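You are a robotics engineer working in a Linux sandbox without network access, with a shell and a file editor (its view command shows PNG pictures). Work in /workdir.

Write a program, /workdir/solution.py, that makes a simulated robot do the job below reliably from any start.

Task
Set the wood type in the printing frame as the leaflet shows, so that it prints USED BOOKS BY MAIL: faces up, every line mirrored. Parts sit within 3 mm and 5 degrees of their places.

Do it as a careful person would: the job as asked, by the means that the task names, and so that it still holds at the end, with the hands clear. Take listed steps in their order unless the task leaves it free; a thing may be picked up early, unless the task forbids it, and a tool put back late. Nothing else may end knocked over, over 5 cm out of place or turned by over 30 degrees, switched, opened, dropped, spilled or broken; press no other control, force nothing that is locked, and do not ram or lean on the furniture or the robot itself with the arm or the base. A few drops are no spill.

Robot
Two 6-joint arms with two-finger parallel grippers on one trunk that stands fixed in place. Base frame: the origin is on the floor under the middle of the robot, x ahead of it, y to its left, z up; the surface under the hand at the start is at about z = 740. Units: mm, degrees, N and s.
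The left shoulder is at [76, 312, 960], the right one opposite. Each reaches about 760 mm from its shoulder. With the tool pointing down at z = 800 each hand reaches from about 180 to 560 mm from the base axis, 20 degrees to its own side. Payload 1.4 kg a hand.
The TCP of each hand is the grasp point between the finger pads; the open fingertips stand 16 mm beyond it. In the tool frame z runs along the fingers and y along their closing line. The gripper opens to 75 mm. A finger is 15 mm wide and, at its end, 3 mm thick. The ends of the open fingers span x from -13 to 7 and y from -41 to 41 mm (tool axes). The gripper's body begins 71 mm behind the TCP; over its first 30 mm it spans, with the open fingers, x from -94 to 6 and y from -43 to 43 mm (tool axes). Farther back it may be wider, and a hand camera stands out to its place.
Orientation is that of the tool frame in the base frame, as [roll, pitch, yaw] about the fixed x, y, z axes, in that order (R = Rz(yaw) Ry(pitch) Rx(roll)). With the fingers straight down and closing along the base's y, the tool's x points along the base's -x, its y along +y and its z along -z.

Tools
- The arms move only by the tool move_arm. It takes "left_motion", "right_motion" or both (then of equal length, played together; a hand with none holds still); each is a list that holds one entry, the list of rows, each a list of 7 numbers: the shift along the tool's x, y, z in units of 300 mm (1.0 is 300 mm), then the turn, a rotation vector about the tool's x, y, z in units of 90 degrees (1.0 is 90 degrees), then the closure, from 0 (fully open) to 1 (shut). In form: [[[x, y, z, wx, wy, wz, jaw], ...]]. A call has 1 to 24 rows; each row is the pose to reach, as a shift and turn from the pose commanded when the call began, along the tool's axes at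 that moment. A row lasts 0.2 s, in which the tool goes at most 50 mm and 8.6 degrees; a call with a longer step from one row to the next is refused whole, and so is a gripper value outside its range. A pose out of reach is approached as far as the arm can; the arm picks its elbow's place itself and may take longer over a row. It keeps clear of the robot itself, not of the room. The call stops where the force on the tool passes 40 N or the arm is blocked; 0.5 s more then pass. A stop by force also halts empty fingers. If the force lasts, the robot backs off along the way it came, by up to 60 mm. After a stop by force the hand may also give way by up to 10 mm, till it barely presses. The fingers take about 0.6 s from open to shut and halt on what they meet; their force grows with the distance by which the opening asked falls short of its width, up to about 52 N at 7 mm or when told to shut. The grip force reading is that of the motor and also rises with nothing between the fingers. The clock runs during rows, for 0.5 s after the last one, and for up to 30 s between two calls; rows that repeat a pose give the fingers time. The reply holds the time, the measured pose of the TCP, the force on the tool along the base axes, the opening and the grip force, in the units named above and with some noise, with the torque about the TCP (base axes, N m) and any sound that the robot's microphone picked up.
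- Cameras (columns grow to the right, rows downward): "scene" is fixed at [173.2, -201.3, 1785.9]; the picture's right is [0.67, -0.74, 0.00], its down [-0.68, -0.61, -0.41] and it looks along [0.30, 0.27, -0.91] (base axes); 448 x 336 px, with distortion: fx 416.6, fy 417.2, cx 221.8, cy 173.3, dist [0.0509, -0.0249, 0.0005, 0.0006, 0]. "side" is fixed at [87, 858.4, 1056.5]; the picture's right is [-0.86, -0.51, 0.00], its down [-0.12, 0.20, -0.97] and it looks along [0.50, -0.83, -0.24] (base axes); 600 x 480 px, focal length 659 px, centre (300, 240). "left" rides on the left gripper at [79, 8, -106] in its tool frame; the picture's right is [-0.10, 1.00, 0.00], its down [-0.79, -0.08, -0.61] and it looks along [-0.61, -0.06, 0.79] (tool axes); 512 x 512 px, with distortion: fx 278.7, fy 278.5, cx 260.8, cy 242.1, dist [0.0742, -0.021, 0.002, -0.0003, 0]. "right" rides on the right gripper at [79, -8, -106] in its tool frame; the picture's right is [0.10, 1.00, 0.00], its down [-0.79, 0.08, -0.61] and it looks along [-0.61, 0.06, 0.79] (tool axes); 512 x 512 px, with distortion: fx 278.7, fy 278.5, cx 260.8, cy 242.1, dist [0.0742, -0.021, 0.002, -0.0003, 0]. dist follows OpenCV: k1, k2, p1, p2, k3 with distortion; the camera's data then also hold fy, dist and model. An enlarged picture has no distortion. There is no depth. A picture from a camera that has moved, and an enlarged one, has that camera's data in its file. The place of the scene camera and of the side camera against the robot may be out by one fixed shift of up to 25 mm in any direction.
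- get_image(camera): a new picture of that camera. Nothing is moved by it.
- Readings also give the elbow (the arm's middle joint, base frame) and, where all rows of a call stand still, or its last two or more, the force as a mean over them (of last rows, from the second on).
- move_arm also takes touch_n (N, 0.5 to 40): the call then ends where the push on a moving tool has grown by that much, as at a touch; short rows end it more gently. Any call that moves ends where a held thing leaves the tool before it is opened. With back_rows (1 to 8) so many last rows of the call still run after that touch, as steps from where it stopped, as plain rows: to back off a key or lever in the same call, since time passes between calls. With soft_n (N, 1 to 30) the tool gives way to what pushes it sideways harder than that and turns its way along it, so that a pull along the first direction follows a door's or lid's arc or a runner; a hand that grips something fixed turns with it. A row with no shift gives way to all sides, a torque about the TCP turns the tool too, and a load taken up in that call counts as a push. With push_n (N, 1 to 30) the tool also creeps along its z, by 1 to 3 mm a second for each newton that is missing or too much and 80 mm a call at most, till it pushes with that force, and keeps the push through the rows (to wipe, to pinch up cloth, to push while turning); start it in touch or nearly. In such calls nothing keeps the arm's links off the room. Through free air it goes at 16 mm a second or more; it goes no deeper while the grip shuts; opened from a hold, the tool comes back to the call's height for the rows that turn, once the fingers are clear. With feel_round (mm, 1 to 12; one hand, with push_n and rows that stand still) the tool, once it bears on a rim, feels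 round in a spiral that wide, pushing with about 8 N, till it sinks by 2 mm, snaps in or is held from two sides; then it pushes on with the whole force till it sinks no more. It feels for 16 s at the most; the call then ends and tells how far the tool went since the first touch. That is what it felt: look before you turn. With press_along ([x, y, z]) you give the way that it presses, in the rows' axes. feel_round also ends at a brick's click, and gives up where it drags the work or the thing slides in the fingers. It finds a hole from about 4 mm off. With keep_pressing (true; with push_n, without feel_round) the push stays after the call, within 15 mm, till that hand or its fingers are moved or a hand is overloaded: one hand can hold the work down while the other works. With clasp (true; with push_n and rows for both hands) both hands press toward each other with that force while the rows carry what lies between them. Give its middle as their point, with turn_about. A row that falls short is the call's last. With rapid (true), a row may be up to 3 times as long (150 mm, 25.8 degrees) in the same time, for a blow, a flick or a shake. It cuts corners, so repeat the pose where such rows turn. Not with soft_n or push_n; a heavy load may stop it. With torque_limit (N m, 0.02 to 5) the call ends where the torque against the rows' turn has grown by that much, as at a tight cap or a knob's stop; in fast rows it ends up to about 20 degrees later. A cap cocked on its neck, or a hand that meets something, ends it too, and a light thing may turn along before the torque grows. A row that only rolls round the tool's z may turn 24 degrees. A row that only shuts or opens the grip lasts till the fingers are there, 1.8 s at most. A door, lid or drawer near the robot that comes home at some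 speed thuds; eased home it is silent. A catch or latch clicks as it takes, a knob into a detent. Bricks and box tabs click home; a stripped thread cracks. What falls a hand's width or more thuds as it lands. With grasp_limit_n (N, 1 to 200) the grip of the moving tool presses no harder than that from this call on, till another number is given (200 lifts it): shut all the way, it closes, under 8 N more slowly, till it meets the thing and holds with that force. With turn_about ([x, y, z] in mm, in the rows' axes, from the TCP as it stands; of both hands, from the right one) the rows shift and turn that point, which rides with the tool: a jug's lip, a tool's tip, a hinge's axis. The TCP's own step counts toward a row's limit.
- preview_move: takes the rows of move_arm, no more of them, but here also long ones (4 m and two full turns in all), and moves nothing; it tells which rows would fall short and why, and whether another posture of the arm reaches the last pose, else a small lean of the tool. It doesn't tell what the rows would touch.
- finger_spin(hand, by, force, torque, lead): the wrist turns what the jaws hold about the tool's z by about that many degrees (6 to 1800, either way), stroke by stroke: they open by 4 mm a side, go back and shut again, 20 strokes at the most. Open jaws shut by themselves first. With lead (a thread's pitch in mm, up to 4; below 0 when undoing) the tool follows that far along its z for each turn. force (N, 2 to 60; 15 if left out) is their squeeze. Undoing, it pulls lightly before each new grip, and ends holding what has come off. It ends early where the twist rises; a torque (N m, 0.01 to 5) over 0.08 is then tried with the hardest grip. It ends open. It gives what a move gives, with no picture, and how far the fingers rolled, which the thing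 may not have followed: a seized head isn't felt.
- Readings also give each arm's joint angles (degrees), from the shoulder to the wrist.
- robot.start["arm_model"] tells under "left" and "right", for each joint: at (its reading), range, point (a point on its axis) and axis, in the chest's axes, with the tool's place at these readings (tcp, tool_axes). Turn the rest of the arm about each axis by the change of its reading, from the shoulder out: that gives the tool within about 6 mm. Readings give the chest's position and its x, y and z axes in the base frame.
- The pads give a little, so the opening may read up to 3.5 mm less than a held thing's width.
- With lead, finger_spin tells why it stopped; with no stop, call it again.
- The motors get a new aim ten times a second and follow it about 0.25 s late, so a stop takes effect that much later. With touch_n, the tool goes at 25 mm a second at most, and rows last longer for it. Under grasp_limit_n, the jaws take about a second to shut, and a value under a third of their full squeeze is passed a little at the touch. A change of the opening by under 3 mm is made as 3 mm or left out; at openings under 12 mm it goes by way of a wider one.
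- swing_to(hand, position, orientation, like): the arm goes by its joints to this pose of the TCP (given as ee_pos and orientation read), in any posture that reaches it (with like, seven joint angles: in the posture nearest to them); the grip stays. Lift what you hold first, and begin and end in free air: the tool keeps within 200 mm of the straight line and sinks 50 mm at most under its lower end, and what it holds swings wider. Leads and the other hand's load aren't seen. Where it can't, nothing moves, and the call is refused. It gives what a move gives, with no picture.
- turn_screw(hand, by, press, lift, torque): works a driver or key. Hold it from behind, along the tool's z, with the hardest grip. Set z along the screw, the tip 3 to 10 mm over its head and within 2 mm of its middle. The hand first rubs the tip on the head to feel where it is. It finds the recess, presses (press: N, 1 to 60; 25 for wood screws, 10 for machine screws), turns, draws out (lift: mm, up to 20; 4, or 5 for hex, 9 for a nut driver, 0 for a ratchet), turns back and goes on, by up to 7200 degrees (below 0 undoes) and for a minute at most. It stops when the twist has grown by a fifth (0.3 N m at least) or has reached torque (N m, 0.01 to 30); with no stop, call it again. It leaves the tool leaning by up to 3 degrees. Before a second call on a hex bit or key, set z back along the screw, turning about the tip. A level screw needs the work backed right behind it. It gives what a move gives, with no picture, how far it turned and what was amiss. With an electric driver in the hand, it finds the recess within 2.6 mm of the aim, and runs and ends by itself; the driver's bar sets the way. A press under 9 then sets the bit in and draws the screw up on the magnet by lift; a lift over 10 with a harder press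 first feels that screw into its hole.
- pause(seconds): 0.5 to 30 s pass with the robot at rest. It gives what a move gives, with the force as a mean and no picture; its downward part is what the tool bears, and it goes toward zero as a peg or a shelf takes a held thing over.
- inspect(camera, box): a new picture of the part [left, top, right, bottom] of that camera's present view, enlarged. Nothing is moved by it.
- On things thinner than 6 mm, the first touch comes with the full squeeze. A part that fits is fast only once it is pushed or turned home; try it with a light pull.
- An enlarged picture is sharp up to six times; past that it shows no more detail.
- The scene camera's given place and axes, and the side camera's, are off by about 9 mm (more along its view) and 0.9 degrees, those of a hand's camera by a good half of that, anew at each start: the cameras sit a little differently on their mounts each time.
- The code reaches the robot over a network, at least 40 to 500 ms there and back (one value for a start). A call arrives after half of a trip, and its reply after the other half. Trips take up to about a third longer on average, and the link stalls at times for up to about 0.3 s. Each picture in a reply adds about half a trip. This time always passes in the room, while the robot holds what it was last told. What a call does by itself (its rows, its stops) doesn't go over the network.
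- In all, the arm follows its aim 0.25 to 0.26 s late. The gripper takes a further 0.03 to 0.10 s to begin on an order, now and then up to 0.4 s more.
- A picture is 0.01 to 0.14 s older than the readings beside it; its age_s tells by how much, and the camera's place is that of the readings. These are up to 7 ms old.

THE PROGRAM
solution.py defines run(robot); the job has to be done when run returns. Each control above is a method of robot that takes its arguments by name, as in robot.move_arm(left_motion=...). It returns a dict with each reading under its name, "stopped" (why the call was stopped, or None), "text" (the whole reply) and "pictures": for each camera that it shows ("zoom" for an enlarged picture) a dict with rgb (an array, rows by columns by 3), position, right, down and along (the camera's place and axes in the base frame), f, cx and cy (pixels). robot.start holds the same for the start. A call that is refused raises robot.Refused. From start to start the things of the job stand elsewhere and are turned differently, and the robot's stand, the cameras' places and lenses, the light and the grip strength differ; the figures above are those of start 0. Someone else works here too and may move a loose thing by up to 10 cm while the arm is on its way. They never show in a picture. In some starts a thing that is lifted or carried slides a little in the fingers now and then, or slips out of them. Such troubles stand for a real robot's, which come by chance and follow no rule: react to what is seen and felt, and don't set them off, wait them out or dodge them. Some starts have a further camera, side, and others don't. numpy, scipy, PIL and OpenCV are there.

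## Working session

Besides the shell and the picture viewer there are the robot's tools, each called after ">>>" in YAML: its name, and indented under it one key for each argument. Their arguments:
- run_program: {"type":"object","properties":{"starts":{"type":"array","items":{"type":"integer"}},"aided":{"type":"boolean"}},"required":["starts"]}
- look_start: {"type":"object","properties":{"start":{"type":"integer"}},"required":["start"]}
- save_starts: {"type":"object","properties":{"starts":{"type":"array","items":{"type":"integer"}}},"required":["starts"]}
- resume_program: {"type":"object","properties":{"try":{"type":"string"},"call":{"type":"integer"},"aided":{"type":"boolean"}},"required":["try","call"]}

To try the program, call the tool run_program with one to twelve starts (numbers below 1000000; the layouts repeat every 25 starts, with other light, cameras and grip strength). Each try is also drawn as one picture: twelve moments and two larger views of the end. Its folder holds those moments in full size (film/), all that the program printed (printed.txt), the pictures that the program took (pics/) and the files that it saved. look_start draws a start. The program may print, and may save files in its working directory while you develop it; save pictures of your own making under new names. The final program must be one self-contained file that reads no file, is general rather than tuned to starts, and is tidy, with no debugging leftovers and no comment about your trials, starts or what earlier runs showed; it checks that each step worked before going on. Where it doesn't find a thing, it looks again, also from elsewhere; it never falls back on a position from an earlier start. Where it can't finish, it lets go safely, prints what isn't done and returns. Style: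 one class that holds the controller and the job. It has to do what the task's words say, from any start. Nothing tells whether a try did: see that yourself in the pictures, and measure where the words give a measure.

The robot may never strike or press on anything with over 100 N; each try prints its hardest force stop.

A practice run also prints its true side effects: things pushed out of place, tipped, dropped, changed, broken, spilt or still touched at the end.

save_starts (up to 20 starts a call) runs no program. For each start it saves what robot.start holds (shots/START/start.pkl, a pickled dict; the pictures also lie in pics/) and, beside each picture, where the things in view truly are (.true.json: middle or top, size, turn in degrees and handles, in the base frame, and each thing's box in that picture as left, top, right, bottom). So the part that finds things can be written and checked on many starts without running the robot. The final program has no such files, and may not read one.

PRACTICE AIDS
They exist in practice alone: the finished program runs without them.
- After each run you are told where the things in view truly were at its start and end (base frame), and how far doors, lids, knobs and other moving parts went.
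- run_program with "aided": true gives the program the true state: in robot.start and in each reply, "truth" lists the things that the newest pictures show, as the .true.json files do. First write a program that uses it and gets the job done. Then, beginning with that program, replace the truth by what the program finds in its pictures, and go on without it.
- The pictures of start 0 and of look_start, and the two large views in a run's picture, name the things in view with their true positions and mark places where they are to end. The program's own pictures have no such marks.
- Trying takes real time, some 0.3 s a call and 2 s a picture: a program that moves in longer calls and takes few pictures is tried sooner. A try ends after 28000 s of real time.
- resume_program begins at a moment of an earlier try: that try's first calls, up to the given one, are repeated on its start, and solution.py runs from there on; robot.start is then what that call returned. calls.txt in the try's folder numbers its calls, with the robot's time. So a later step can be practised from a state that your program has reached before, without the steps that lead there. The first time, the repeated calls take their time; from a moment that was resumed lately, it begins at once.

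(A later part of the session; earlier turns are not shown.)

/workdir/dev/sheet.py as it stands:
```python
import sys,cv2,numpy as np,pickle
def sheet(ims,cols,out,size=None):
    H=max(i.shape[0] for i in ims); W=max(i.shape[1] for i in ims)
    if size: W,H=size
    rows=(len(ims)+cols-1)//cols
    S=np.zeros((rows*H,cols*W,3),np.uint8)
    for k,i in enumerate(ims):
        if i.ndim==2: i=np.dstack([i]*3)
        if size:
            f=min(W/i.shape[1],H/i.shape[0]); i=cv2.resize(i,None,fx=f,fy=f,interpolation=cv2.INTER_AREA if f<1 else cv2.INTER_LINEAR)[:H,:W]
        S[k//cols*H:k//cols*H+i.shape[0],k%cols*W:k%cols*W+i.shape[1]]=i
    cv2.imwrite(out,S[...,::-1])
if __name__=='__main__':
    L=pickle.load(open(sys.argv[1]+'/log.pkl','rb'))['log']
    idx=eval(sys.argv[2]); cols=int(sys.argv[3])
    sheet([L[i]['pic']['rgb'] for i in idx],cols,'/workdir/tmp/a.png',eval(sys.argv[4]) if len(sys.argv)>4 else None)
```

```bash
cd /workdir && cat dev/lib.py; grep -h " seat " runs/029_start3[25]/log.txt | sed 's/  */ /g' | cut -c1-140 | awk 'NR%1==0' | tail -150
```

```text
import sys,time,pickle,glob; sys.path.insert(0,'/workdir/dev')
for f in ('a_geom','b_vision'): exec(open(f'/workdir/src/{f}.py').read())
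from sheet import sheet
np.set_printoptions(precision=2,suppress=True,linewidth=200)
def overlay(view, bodies, S=1.5, others=(), held=False):
    im=cv2.resize(np.clip(view.rgb*(.6+.4*view.free[...,None]),0,255).astype(np.uint8),None,fx=S,fy=S,interpolation=cv2.INTER_CUBIC)
    for b in bodies:
        if b is None: continue
        e=visible_edges(view,b,[o for o in [*others,*bodies] if o is not b and o is not None],True)
        for u in project(view,apply(b.T,e.points)):
            cv2.circle(im,tuple(np.round(((u+.5)*S-.5)*16).astype(int).tolist()),14,(0,255,0),-1,shift=4)
    return im
def readT(r,h): return pose(Rotation.from_euler('xyz', r[h + '_orientation'], degrees=True).as_matrix(), r[h + '_ee_pos'])
SH={}
for y,d,ls,ws in LINES:
    for l,w in zip(ls,ws): SH[l,d]=block_shape(l,w,d)
def loadview(run,n):
    d=pickle.load(open(f'/workdir/runs/{run}/v/{n}.pkl','rb'))
    d['rgb']=(cv2.imdecode(d['rgb'],1)*d.get('gain',1)).astype(np.float32); d['free']=cv2.imdecode(d['free'],0).astype(np.float32)
    return NS(**d)
def loadck(run,n=None):
    if n is None: n=max(int(f.split('_')[-1][:-4]) for f in glob.glob(f'/workdir/runs/{run}/ck_*.pkl'))
    import gzip; fn=f'/workdir/runs/{run}/ck_{n}.pkl'
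    return NS(**pickle.load((gzip.open if open(fn,'rb').read(1)==b'\x1f' else open)(fn,'rb')))
FR=frame_shape()
def shape_of(l,d): return FR if l is None else SH[l,d]

def found_overlay(view,b,others,S=2,held=True):
    im=cv2.resize(np.clip(view.rgb*1.3,0,255).astype(np.uint8),None,fx=S,fy=S,interpolation=cv2.INTER_CUBIC)
    e=visible_edges(view,b,others,held); uv=project(view,apply(b.T,e.points)); way,w,plain=find_edges(view,uv,e,2)
    scale=view.f/norm(b.T[:3,3]-view.T[:3,3])
    for u,wa,ww,p in zip(uv,way,w,plain):
        col=(0,0,255) if p else (0,255,0) if abs(wa)<max(1,.35*scale) and ww>.25 else (255,255,0) if ww>.25 else (255,0,0)
        cv2.circle(im,tuple(np.round(((u+.5)*S-.5)*16).astype(int).tolist()),24,col,-1,shift=4)
    return im
[587 1083s] seat slot(D,-38,59) ok [ 0.7 0.1 0.2 -0.3 0.5 0.3] 0.99 face 0.81
[587 1083s] seat slot(E,-14,59) ok [ 0.8 0.1 0. -0.3 0.4 0.5] 0.99 face 0.84
[587 1083s] seat slot(S,9,59) ok [0.9 0.1 0.2 0. 0.3 0.2] 0.93 face 0.84
[587 1083s] seat slot(U,35,59) ok [ 0.9 -0.1 -0.1 0.6 0.1 0.1] 1.0 face 0.85
[587 1083s] seat slot(star,65,59) ok [ 0.9 -0.1 0.1 0.9 -0.2 0.1] 0.95 face 0.87
[587 1083s] seat slot(large S,-68,0) ok [ 0.9 0. 0.3 0.4 0.9 -0. ] 0.99 face 0.85
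[587 1083s] seat slot(large K,-38,0) ok [ 1.1 0. -0. 0.3 0.7 0.3] 0.99 face 0.87
[587 1083s] seat slot(large O,-4,0) ok [1.7 0.2 0.5 0.2 0.5 0.4] 0.99 face 0.87
[587 1083s] seat slot(large O,32,0) None [ 0. -0. -0. 0. -0.1 0.5] 0.15 face 0.87
[587 1083s] seat slot(large B,65,0) None [ 0.5 -0. -0. 0. -0. 0. ] 0.02 face 0.87
[587 1083s] seat slot(L,-72,-59) None [ 0.6 -0. -0. 0.1 0. -0.1] 0.03 face 0.87
[587 1083s] seat slot(I,-54,-59) None [ 0.6 0. -0. -0. 0. -0. ] 0.02 face 0.87
[587 1083s] seat slot(A,-34,-59) None [ 0.5 0. 0. -0.1 -0. 0. ] 0.01 face 0.87
[587 1083s] seat slot(M,-2,-59) None [ 0.5 0.2 0.1 -0.6 0. -0.1] 0.05 face 0.87
[587 1083s] seat slot(blank,22,-59) None [ 0.5 0. -0. 0. 0. 0. ] 0.0 face 0.87
[587 1083s] seat slot(Y,43,-59) None [ 0.5 0.1 0.1 -0.4 -0. 0.1] 0.04 face 0.87
[587 1083s] seat slot(B,68,-59) None [ 0.5 0. 0. -0.2 -0. 0.1] 0.02 face 0.87
[607 1134s] seat slot(large O,32,0) ok [ 2.2 -0.2 0.5 0.2 -0.5 -0.1] 0.97 face 0.89
[635 1185s] seat slot(large B,65,0) ok [ 1.1 0.5 0.5 -0.4 0.4 0.3] 1.0 face 0.95
[694 1286s] seat slot(L,-72,-59) ok [ 1.6 -0.5 1.1 0.5 -0.2 -0.2] 0.87 face 0.83
[743 1369s] seat slot(I,-54,-59) ok [ 5.5 -0.3 -0.1 0.5 -0.5 -0.2] 0.92 face 0.9
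[783 1440s] seat slot(A,-34,-59) ok [ 2. 0. 0.2 -0.1 -0.4 0.5] 0.96 face 0.84
[827 1524s] seat slot(M,-2,-59) ok [ 1.5 0.1 0.1 0.4 0.4 -0.3] 0.98 face 0.87
[874 1617s] seat slot(star,-67,59) ok [ 0.4 -0. 0.2 0.9 0.7 0. ] 0.98 face 0.84
[874 1617s] seat slot(D,-38,59) ok [ 0.7 0.1 0.2 -0.3 0.5 0.2] 0.99 face 0.82
[874 1617s] seat slot(E,-14,59) ok [ 0.8 0.1 0.1 -0.2 0.4 0.3] 0.95 face 0.83
[874 1617s] seat slot(S,9,59) ok [ 0.9 0.1 0.2 0.2 0.3 -0. ] 0.94 face 0.83
[874 1617s] seat slot(U,35,59) ok [ 0.9 -0.2 -0.2 0.9 0.1 0.1] 0.97 face 0.86
[874 1617s] seat slot(star,65,59) ok [ 0.9 -0.1 -0. 1.3 -0.2 0.1] 0.95 face 0.88
[874 1617s] seat slot(large S,-68,0) ok [0.8 0.1 0.4 0.2 1. 0. ] 0.99 face 0.84
[874 1617s] seat slot(large K,-38,0) ok [1. 0.1 0. 0.2 0.5 0.1] 0.99 face 0.87
[874 1617s] seat slot(large O,-4,0) ok [1. 0.2 0.5 0.2 0.4 0.1] 0.99 face 0.88
[874 1617s] seat slot(large O,32,0) ok [ 1.1 0.1 0.4 0.4 0.1 -0.1] 1.0 face 0.9
[874 1617s] seat slot(large B,65,0) ok [ 1. 0.1 -0. -0.1 0.1 0.2] 0.98 face 0.89
[874 1617s] seat slot(L,-72,-59) ok [ 0.8 -0.1 0.2 0.7 0.9 0.1] 0.95 face 0.86
[874 1617s] seat slot(I,-54,-59) ok [ 1.1 -0.1 -0.1 0.5 0.4 -0.1] 0.96 face 0.73
[874 1617s] seat slot(A,-34,-59) ok [ 1.2 -0. -0.1 0.4 0.4 0.2] 0.94 face 0.89
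[874 1617s] seat slot(M,-2,-59) ok [ 2.2 0.1 -0.2 0.1 0.2 -0.1] 0.98 face 0.8
[874 1617s] seat slot(blank,22,-59) None [ 0.5 0. -0. 0. -0. 0. ] 0.0 face 0.8
[874 1617s] seat slot(Y,43,-59) None [ 0.5 0.1 0.1 -0.3 -0. 0.2] 0.05 face 0.8
[874 1617s] seat slot(B,68,-59) None [ 0.5 0.1 0.1 -0.3 -0. 0.1] 0.03 face 0.8
[898 1666s] seat slot(blank,22,-59) ok [ 3.2 -0. 0. 0.1 0.8 0.3] 0.85 face 1.0
[924 1716s] seat slot(Y,43,-59) ok [ 2.3 -0. 0.2 0.1 -0.3 -0.1] 0.94 face 0.84
[949 1763s] seat slot(B,68,-59) ok [ 1.4 -0.3 0.7 0.4 0.4 1. ] 0.98 face 0.89
[952 1772s] seat slot(star,-67,59) ok [ 0.4 -0.1 0.2 0.9 0.7 0.1] 0.96 face 0.84
[952 1772s] seat slot(D,-38,59) ok [ 0.7 0.1 0.2 -0.3 0.5 0.1] 1.0 face 0.82
[952 1772s] seat slot(E,-14,59) ok [ 0.8 0.1 0.1 -0.2 0.4 0.4] 1.0 face 0.84
[952 1772s] seat slot(S,9,59) ok [0.9 0.1 0.2 0.2 0.3 0.1] 0.94 face 0.84
[952 1772s] seat slot(U,35,59) ok [ 0.8 -0.1 -0.2 0.8 0.1 -0. ] 1.0 face 0.87
[952 1772s] seat slot(star,65,59) ok [ 0.9 -0.1 -0. 1.3 -0.1 0.1] 0.94 face 0.87
[952 1772s] seat slot(large S,-68,0) ok [ 0.8 0.1 0.3 0.3 1. -0.1] 1.0 face 0.85
[952 1772s] seat slot(large K,-38,0) ok [ 0.9 0.1 -0. 0.3 0.6 0.1] 0.98 face 0.87
[952 1772s] seat slot(large O,-4,0) ok [1. 0.2 0.5 0.3 0.4 0.1] 0.98 face 0.88
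[952 1772s] seat slot(large O,32,0) ok [1. 0.1 0.4 0.4 0.2 0. ] 1.0 face 0.9
[952 1772s] seat slot(large B,65,0) ok [ 1. 0.1 -0.1 -0.2 0.1 0.2] 0.96 face 0.88
[952 1772s] seat slot(L,-72,-59) ok [ 0.8 -0.1 0.1 0.8 1. 0.1] 0.98 face 0.85
[952 1772s] seat slot(I,-54,-59) ok [ 1.2 -0.1 -0.1 0.4 0.3 -0.1] 0.97 face 0.77
[952 1772s] seat slot(A,-34,-59) ok [ 1.2 0.1 -0.1 0.1 0.4 0.3] 0.95 face 0.87
[952 1772s] seat slot(M,-2,-59) ok [1.5 0.1 0. 0.1 0.1 0. ] 0.96 face 0.82
[952 1772s] seat slot(blank,22,-59) None [ 0.5 -0. 0. 0. -0. 0. ] 0.0 face 0.82
[954 1782s] seat slot(blank,22,-59) ok [-0.1 -0.3 3.3 0.9 -0.1 0. ] 1.0 face 1.0
[954 1782s] seat slot(Y,43,-59) ok [ 1.4 0.1 0.1 -0.1 0.3 0.3] 1.0 face 0.78
[954 1782s] seat slot(B,68,-59) ok [ 1.8 -0.1 -0. 0.8 0.2 0.4] 0.98 face 0.81
[966 1810s] seat slot(blank,22,-59) ok [-0.3 -0.1 1.1 0.2 -0.1 -0.1] 1.0 face 1.0
[969 1820s] seat slot(star,-67,59) ok [ 0.4 -0. 0.3 0.8 0.7 -0.1] 0.96 face 0.86
[969 1820s] seat slot(D,-38,59) ok [ 0.7 0.1 0.1 -0.4 0.4 -0.1] 1.0 face 0.82
[969 1820s] seat slot(E,-14,59) ok [ 0.9 0.1 0.2 -0. 0.2 0. ] 0.99 face 0.83
[969 1820s] seat slot(S,9,59) ok [ 1. 0.1 0.2 0.3 0.3 -0.2] 0.93 face 0.83
[969 1820s] seat slot(U,35,59) ok [ 0.9 -0.2 -0.1 1. 0.1 -0.3] 1.0 face 0.86
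[969 1820s] seat slot(star,65,59) ok [ 1.2 -0.2 0. 1.4 -0.3 -0.1] 0.96 face 0.89
[969 1820s] seat slot(large S,-68,0) ok [ 0.4 0.1 0.6 0. 0.9 -0.2] 0.99 face 0.86
[969 1820s] seat slot(large K,-38,0) ok [ 0.7 0.1 0.2 0.1 0.4 -0.2] 0.99 face 0.87
[969 1820s] seat slot(large O,-4,0) ok [0.9 0.2 0.7 0.2 0.3 0.1] 0.98 face 0.88
[969 1820s] seat slot(large O,32,0) ok [ 0.9 0.1 0.6 0.4 0.1 -0.1] 1.0 face 0.91
[969 1820s] seat slot(large B,65,0) ok [1.1 0.1 0.3 0.2 0.1 0.2] 0.97 face 0.89
[969 1820s] seat slot(L,-72,-59) ok [ 0.2 -0.1 0.3 0.7 0.7 -0.1] 1.0 face 0.89
[969 1820s] seat slot(I,-54,-59) ok [ 0.5 -0.1 0. 0.4 0.1 -0.3] 1.0 face 0.77
[969 1820s] seat slot(A,-34,-59) ok [ 0.6 0.1 -0. 0.1 0.2 -0.1] 0.96 face 0.87
[969 1820s] seat slot(M,-2,-59) ok [ 1. -0. 0.2 0.3 0. -0.1] 0.97 face 0.84
[969 1820s] seat slot(blank,22,-59) None [ 0.5 -0. 0. -0. 0. -0. ] 0.0 face 0.84
[971 1829s] seat slot(blank,22,-59) ok [ 1.4 0.1 -0. -0.3 -0.1 -0. ] 0.75 face 1.0
[971 1829s] seat slot(Y,43,-59) ok [ 1.1 -0.1 0.2 0.4 0.2 0.1] 0.99 face 0.83
[971 1829s] seat slot(B,68,-59) ok [ 1.7 -0.3 0.3 1.3 0.3 0.3] 0.99 face 0.83
[1020 1932s] seat slot(star,-67,59) ok [ 1.3 0. 1.2 0.3 -0.4 -0.5] 0.98 face 0.9
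[1024 1947s] seat slot(D,-38,59) ok [ 1.6 0.2 -0.3 0.5 -0.1 -0.1] 0.98 face 0.91
[1027 1959s] seat slot(E,-14,59) ok [ 1.4 0.3 -0.2 -0.3 -1. -0.2] 0.96 face 0.87
[1030 1971s] seat slot(S,9,59) ok [ 1.4 0.1 0.1 -0.1 -0.1 0.1] 0.91 face 0.8
[1033 1984s] seat slot(U,35,59) ok [ 1.7 -0.1 0.2 0.2 -0.9 -0.1] 0.99 face 0.92
[1037 2001s] seat slot(star,65,59) ok [ 1.4 -0. 0.2 0.6 -0.4 0. ] 0.96 face 0.89
[1039 2006s] seat slot(large S,-68,0) ok [ 0.4 -0.2 0.2 0.2 1.2 0.1] 0.98 face 0.83
[1041 2015s] seat slot(large K,-38,0) ok [ 0.6 0.3 0.2 -0.2 -0.7 -0. ] 0.82 face 0.84
[1044 2029s] seat slot(large O,-4,0) None [-0.5 -0.1 1.7 -0.1 -0.3 -0.1] 0.46 face 0.84
[1049 2049s] seat slot(large O,-4,0) None [ 2.2 -0.3 -0.5 0.1 0.3 0.5] 0.44 face 0.84
[1100 2156s] seat slot(large O,-4,0) ok [ 0.8 0.8 4.8 -4. 0.9 -0.5] 0.73 face 0.92
[1104 2167s] seat slot(star,-67,59) ok [ 0.9 0.2 0.6 0.1 0.5 -0.2] 0.97 face 0.84
[1104 2167s] seat slot(D,-38,59) ok [ 1.1 0.1 0.1 -0.1 0.1 -0.5] 0.99 face 0.79
[1104 2167s] seat slot(E,-14,59) ok [ 1.1 0.1 0.1 0.1 0.1 -0.2] 1.0 face 0.83
[1104 2167s] seat slot(S,9,59) ok [ 1.1 0.1 0.2 -0. 0.1 -0.2] 0.92 face 0.84
[1104 2167s] seat slot(U,35,59) ok [ 1.1 0.1 0.2 0.3 0.1 -0.2] 0.98 face 0.81
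[1104 2167s] seat slot(star,65,59) ok [ 1.6 0.1 0.5 0.6 -0.5 -0.2] 0.92 face 0.88
[1104 2167s] seat slot(large S,-68,0) ok [ 0.6 0.2 0.5 -0.2 0.8 -0.5] 1.0 face 0.86
[1104 2167s] seat slot(large K,-38,0) ok [ 0.9 0.2 0.3 -0.1 0.1 -0.3] 0.94 face 0.89
[1104 2167s] seat slot(large O,-4,0) None [ 0.7 0.7 5.1 -2.4 -0. -0.4] 0.71 face 0.89
[1107 2178s] seat slot(large O,-4,0) ok [ 0.9 0.7 4.9 -4.2 0.7 -0.5] 0.74 face 0.92
[1107 2178s] seat slot(large O,32,0) ok [ 0.9 0.1 0.7 0.6 0.1 -0.2] 1.0 face 0.88
[1107 2178s] seat slot(large B,65,0) ok [ 1.2 0. 0.1 0.5 -0.1 -0.4] 0.98 face 0.88
[1107 2178s] seat slot(L,-72,-59) ok [-0.1 0.1 0.3 -0.2 0.6 -0.3] 0.97 face 0.87
[1107 2178s] seat slot(I,-54,-59) ok [ 0. 0.1 0.1 -0.2 0. -0.9] 0.99 face 0.67
[1107 2178s] seat slot(A,-34,-59) ok [ 0.1 -0. 0.2 0.1 0. -0.4] 0.99 face 0.86
[1107 2178s] seat slot(M,-2,-59) ok [ 0.4 -0. 0.2 0.3 -0.1 -0.3] 0.93 face 0.77
[1107 2178s] seat slot(blank,22,-59) ok [ 0.5 -0. 0.1 0.2 -0. 0. ] 1.0 face 1.0
[1107 2178s] seat slot(Y,43,-59) ok [ 1. -0.5 0.2 1.8 -0.1 -0.1] 1.0 face 0.86
[1107 2178s] seat slot(B,68,-59) ok [ 1.6 -0.5 0.2 1.6 -0. -0.3] 0.94 face 0.82
[1120 2211s] seat slot(large O,-4,0) ok [ 0.1 -0.1 0.6 0.2 0.3 -0.3] 0.98 face 0.92
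[1123 2222s] seat slot(star,-67,59) ok [ 0.9 0.2 0.6 0.2 0.5 -0.3] 0.95 face 0.85
[1123 2222s] seat slot(D,-38,59) ok [ 1. 0.1 0.1 -0.1 0.1 -0.6] 0.98 face 0.79
[1123 2222s] seat slot(E,-14,59) ok [ 1. 0.1 0.1 0.1 0.1 -0.2] 1.0 face 0.84
[1123 2222s] seat slot(S,9,59) ok [ 1.1 0.1 0.3 0. 0.1 -0.2] 0.94 face 0.84
[1123 2222s] seat slot(U,35,59) ok [ 1.2 0.1 0.2 0.2 -0.2 -0.3] 0.94 face 0.81
[1123 2222s] seat slot(star,65,59) ok [ 1.6 0.1 0.5 0.5 -0.7 -0.2] 0.95 face 0.89
[1123 2222s] seat slot(large S,-68,0) ok [ 0.4 0.2 0.5 -0.1 0.7 -0.4] 0.99 face 0.85
[1123 2222s] seat slot(large K,-38,0) ok [ 0.6 0.1 0.1 -0.1 -0.1 -0.4] 0.98 face 0.87
[1123 2222s] seat slot(large O,-4,0) ok [ 0.5 0.1 0.5 0.2 -0. -0.3] 1.0 face 0.89
[1123 2222s] seat slot(large O,32,0) ok [ 0.9 0.1 0.7 0.6 0. -0.1] 0.99 face 0.88
[1123 2222s] seat slot(large B,65,0) ok [ 1.1 0. 0.2 0.6 -0.1 -0.3] 1.0 face 0.89
[1123 2222s] seat slot(L,-72,-59) ok [-0.1 0.1 0.3 -0.2 0.5 -0.3] 0.96 face 0.86
[1123 2222s] seat slot(I,-54,-59) ok [ 0. 0.1 0.1 -0.2 -0.1 -0.7] 0.97 face 0.67
[1123 2222s] seat slot(A,-34,-59) ok [-0.1 -0. 0.2 0.2 0. -0.4] 0.98 face 0.85
[1123 2222s] seat slot(M,-2,-59) ok [ 0.3 -0. 0.2 0.4 -0.1 -0.2] 0.93 face 0.78
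[1123 2222s] seat slot(blank,22,-59) ok [ 0.5 -0.1 0. 0.2 -0. 0. ] 1.0 face 0.99
[1123 2222s] seat slot(Y,43,-59) ok [ 0.9 -0.5 0.2 1.9 -0.1 -0.1] 1.0 face 0.84
[1123 2222s] seat slot(B,68,-59) ok [ 1.7 -0.5 0.3 1.7 -0.1 -0.4] 0.99 face 0.82
[1178 2346s] seat slot(star,-67,59) ok [ 1.7 -0.1 0.8 0.2 -1. 0. ] 0.97 face 0.9
[1182 2361s] seat slot(D,-38,59) ok [ 1.3 -0. 0.2 0.4 0.2 0.1] 1.0 face 0.91
[1185 2373s] seat slot(E,-14,59) ok [ 1.4 0.1 -0.5 0.4 -0.9 -0.3] 1.0 face 0.85
[1188 2385s] seat slot(S,9,59) ok [ 1.6 -0. -0. 0.3 -0. 0.2] 0.87 face 0.81
[1191 2397s] seat slot(U,35,59) ok [ 1.8 -0.1 0.1 -0.1 -0.9 0. ] 0.99 face 0.93
[1195 2414s] seat slot(star,65,59) ok [1.8 0. 0.3 0.2 0. 0.3] 0.97 face 0.89
[1198 2424s] seat slot(large S,-68,0) ok [-0.1 0.5 0.8 -0.9 1. -0.4] 0.97 face 0.81
[1201 2435s] seat slot(large K,-38,0) ok [ 0.4 0.1 -0.2 -0.8 -0.2 0.3] 0.96 face 0.85
[1203 2444s] seat slot(large O,-4,0) ok [0.7 0.1 0.7 0.3 0.2 0.1] 0.98 face 0.96
[1205 2451s] seat slot(large O,32,0) ok [ 0.4 0.1 -0.1 0.3 0.1 -0. ] 0.97 face 0.95
[1207 2459s] seat slot(large B,65,0) ok [ 0.2 -0.1 -0.1 -0.2 0.8 -0.1] 0.95 face 0.91
[1209 2466s] seat slot(L,-72,-59) ok [ 0.3 0. 0.3 -0.2 -0.2 -0.6] 0.98 face 0.82
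[1212 2478s] seat slot(I,-54,-59) ok [ 0.2 -0.2 0. 0.2 0. -0.1] 1.0 face 0.9
[1216 2492s] seat slot(A,-34,-59) ok [ 0.2 0.1 -0.1 0.3 -0.1 -0.6] 1.0 face 0.97
[1219 2506s] seat slot(M,-2,-59) ok [ 1.9 -0.1 0.4 -0.1 -1.5 -0.2] 0.96 face 0.88
[1222 2516s] seat slot(blank,22,-59) ok [ 1.7 0. 0.2 0.3 -0. 0.2] 0.81 face 1.0
[1225 2530s] seat slot(Y,43,-59) ok [ 1.3 -0.2 -0.4 -0.3 0.3 0.1] 0.99 face 0.94
[1229 2544s] seat slot(B,68,-59) ok [ 1.5 -0. 0.9 0.8 -0.8 -0.1] 0.93 face 0.89
```

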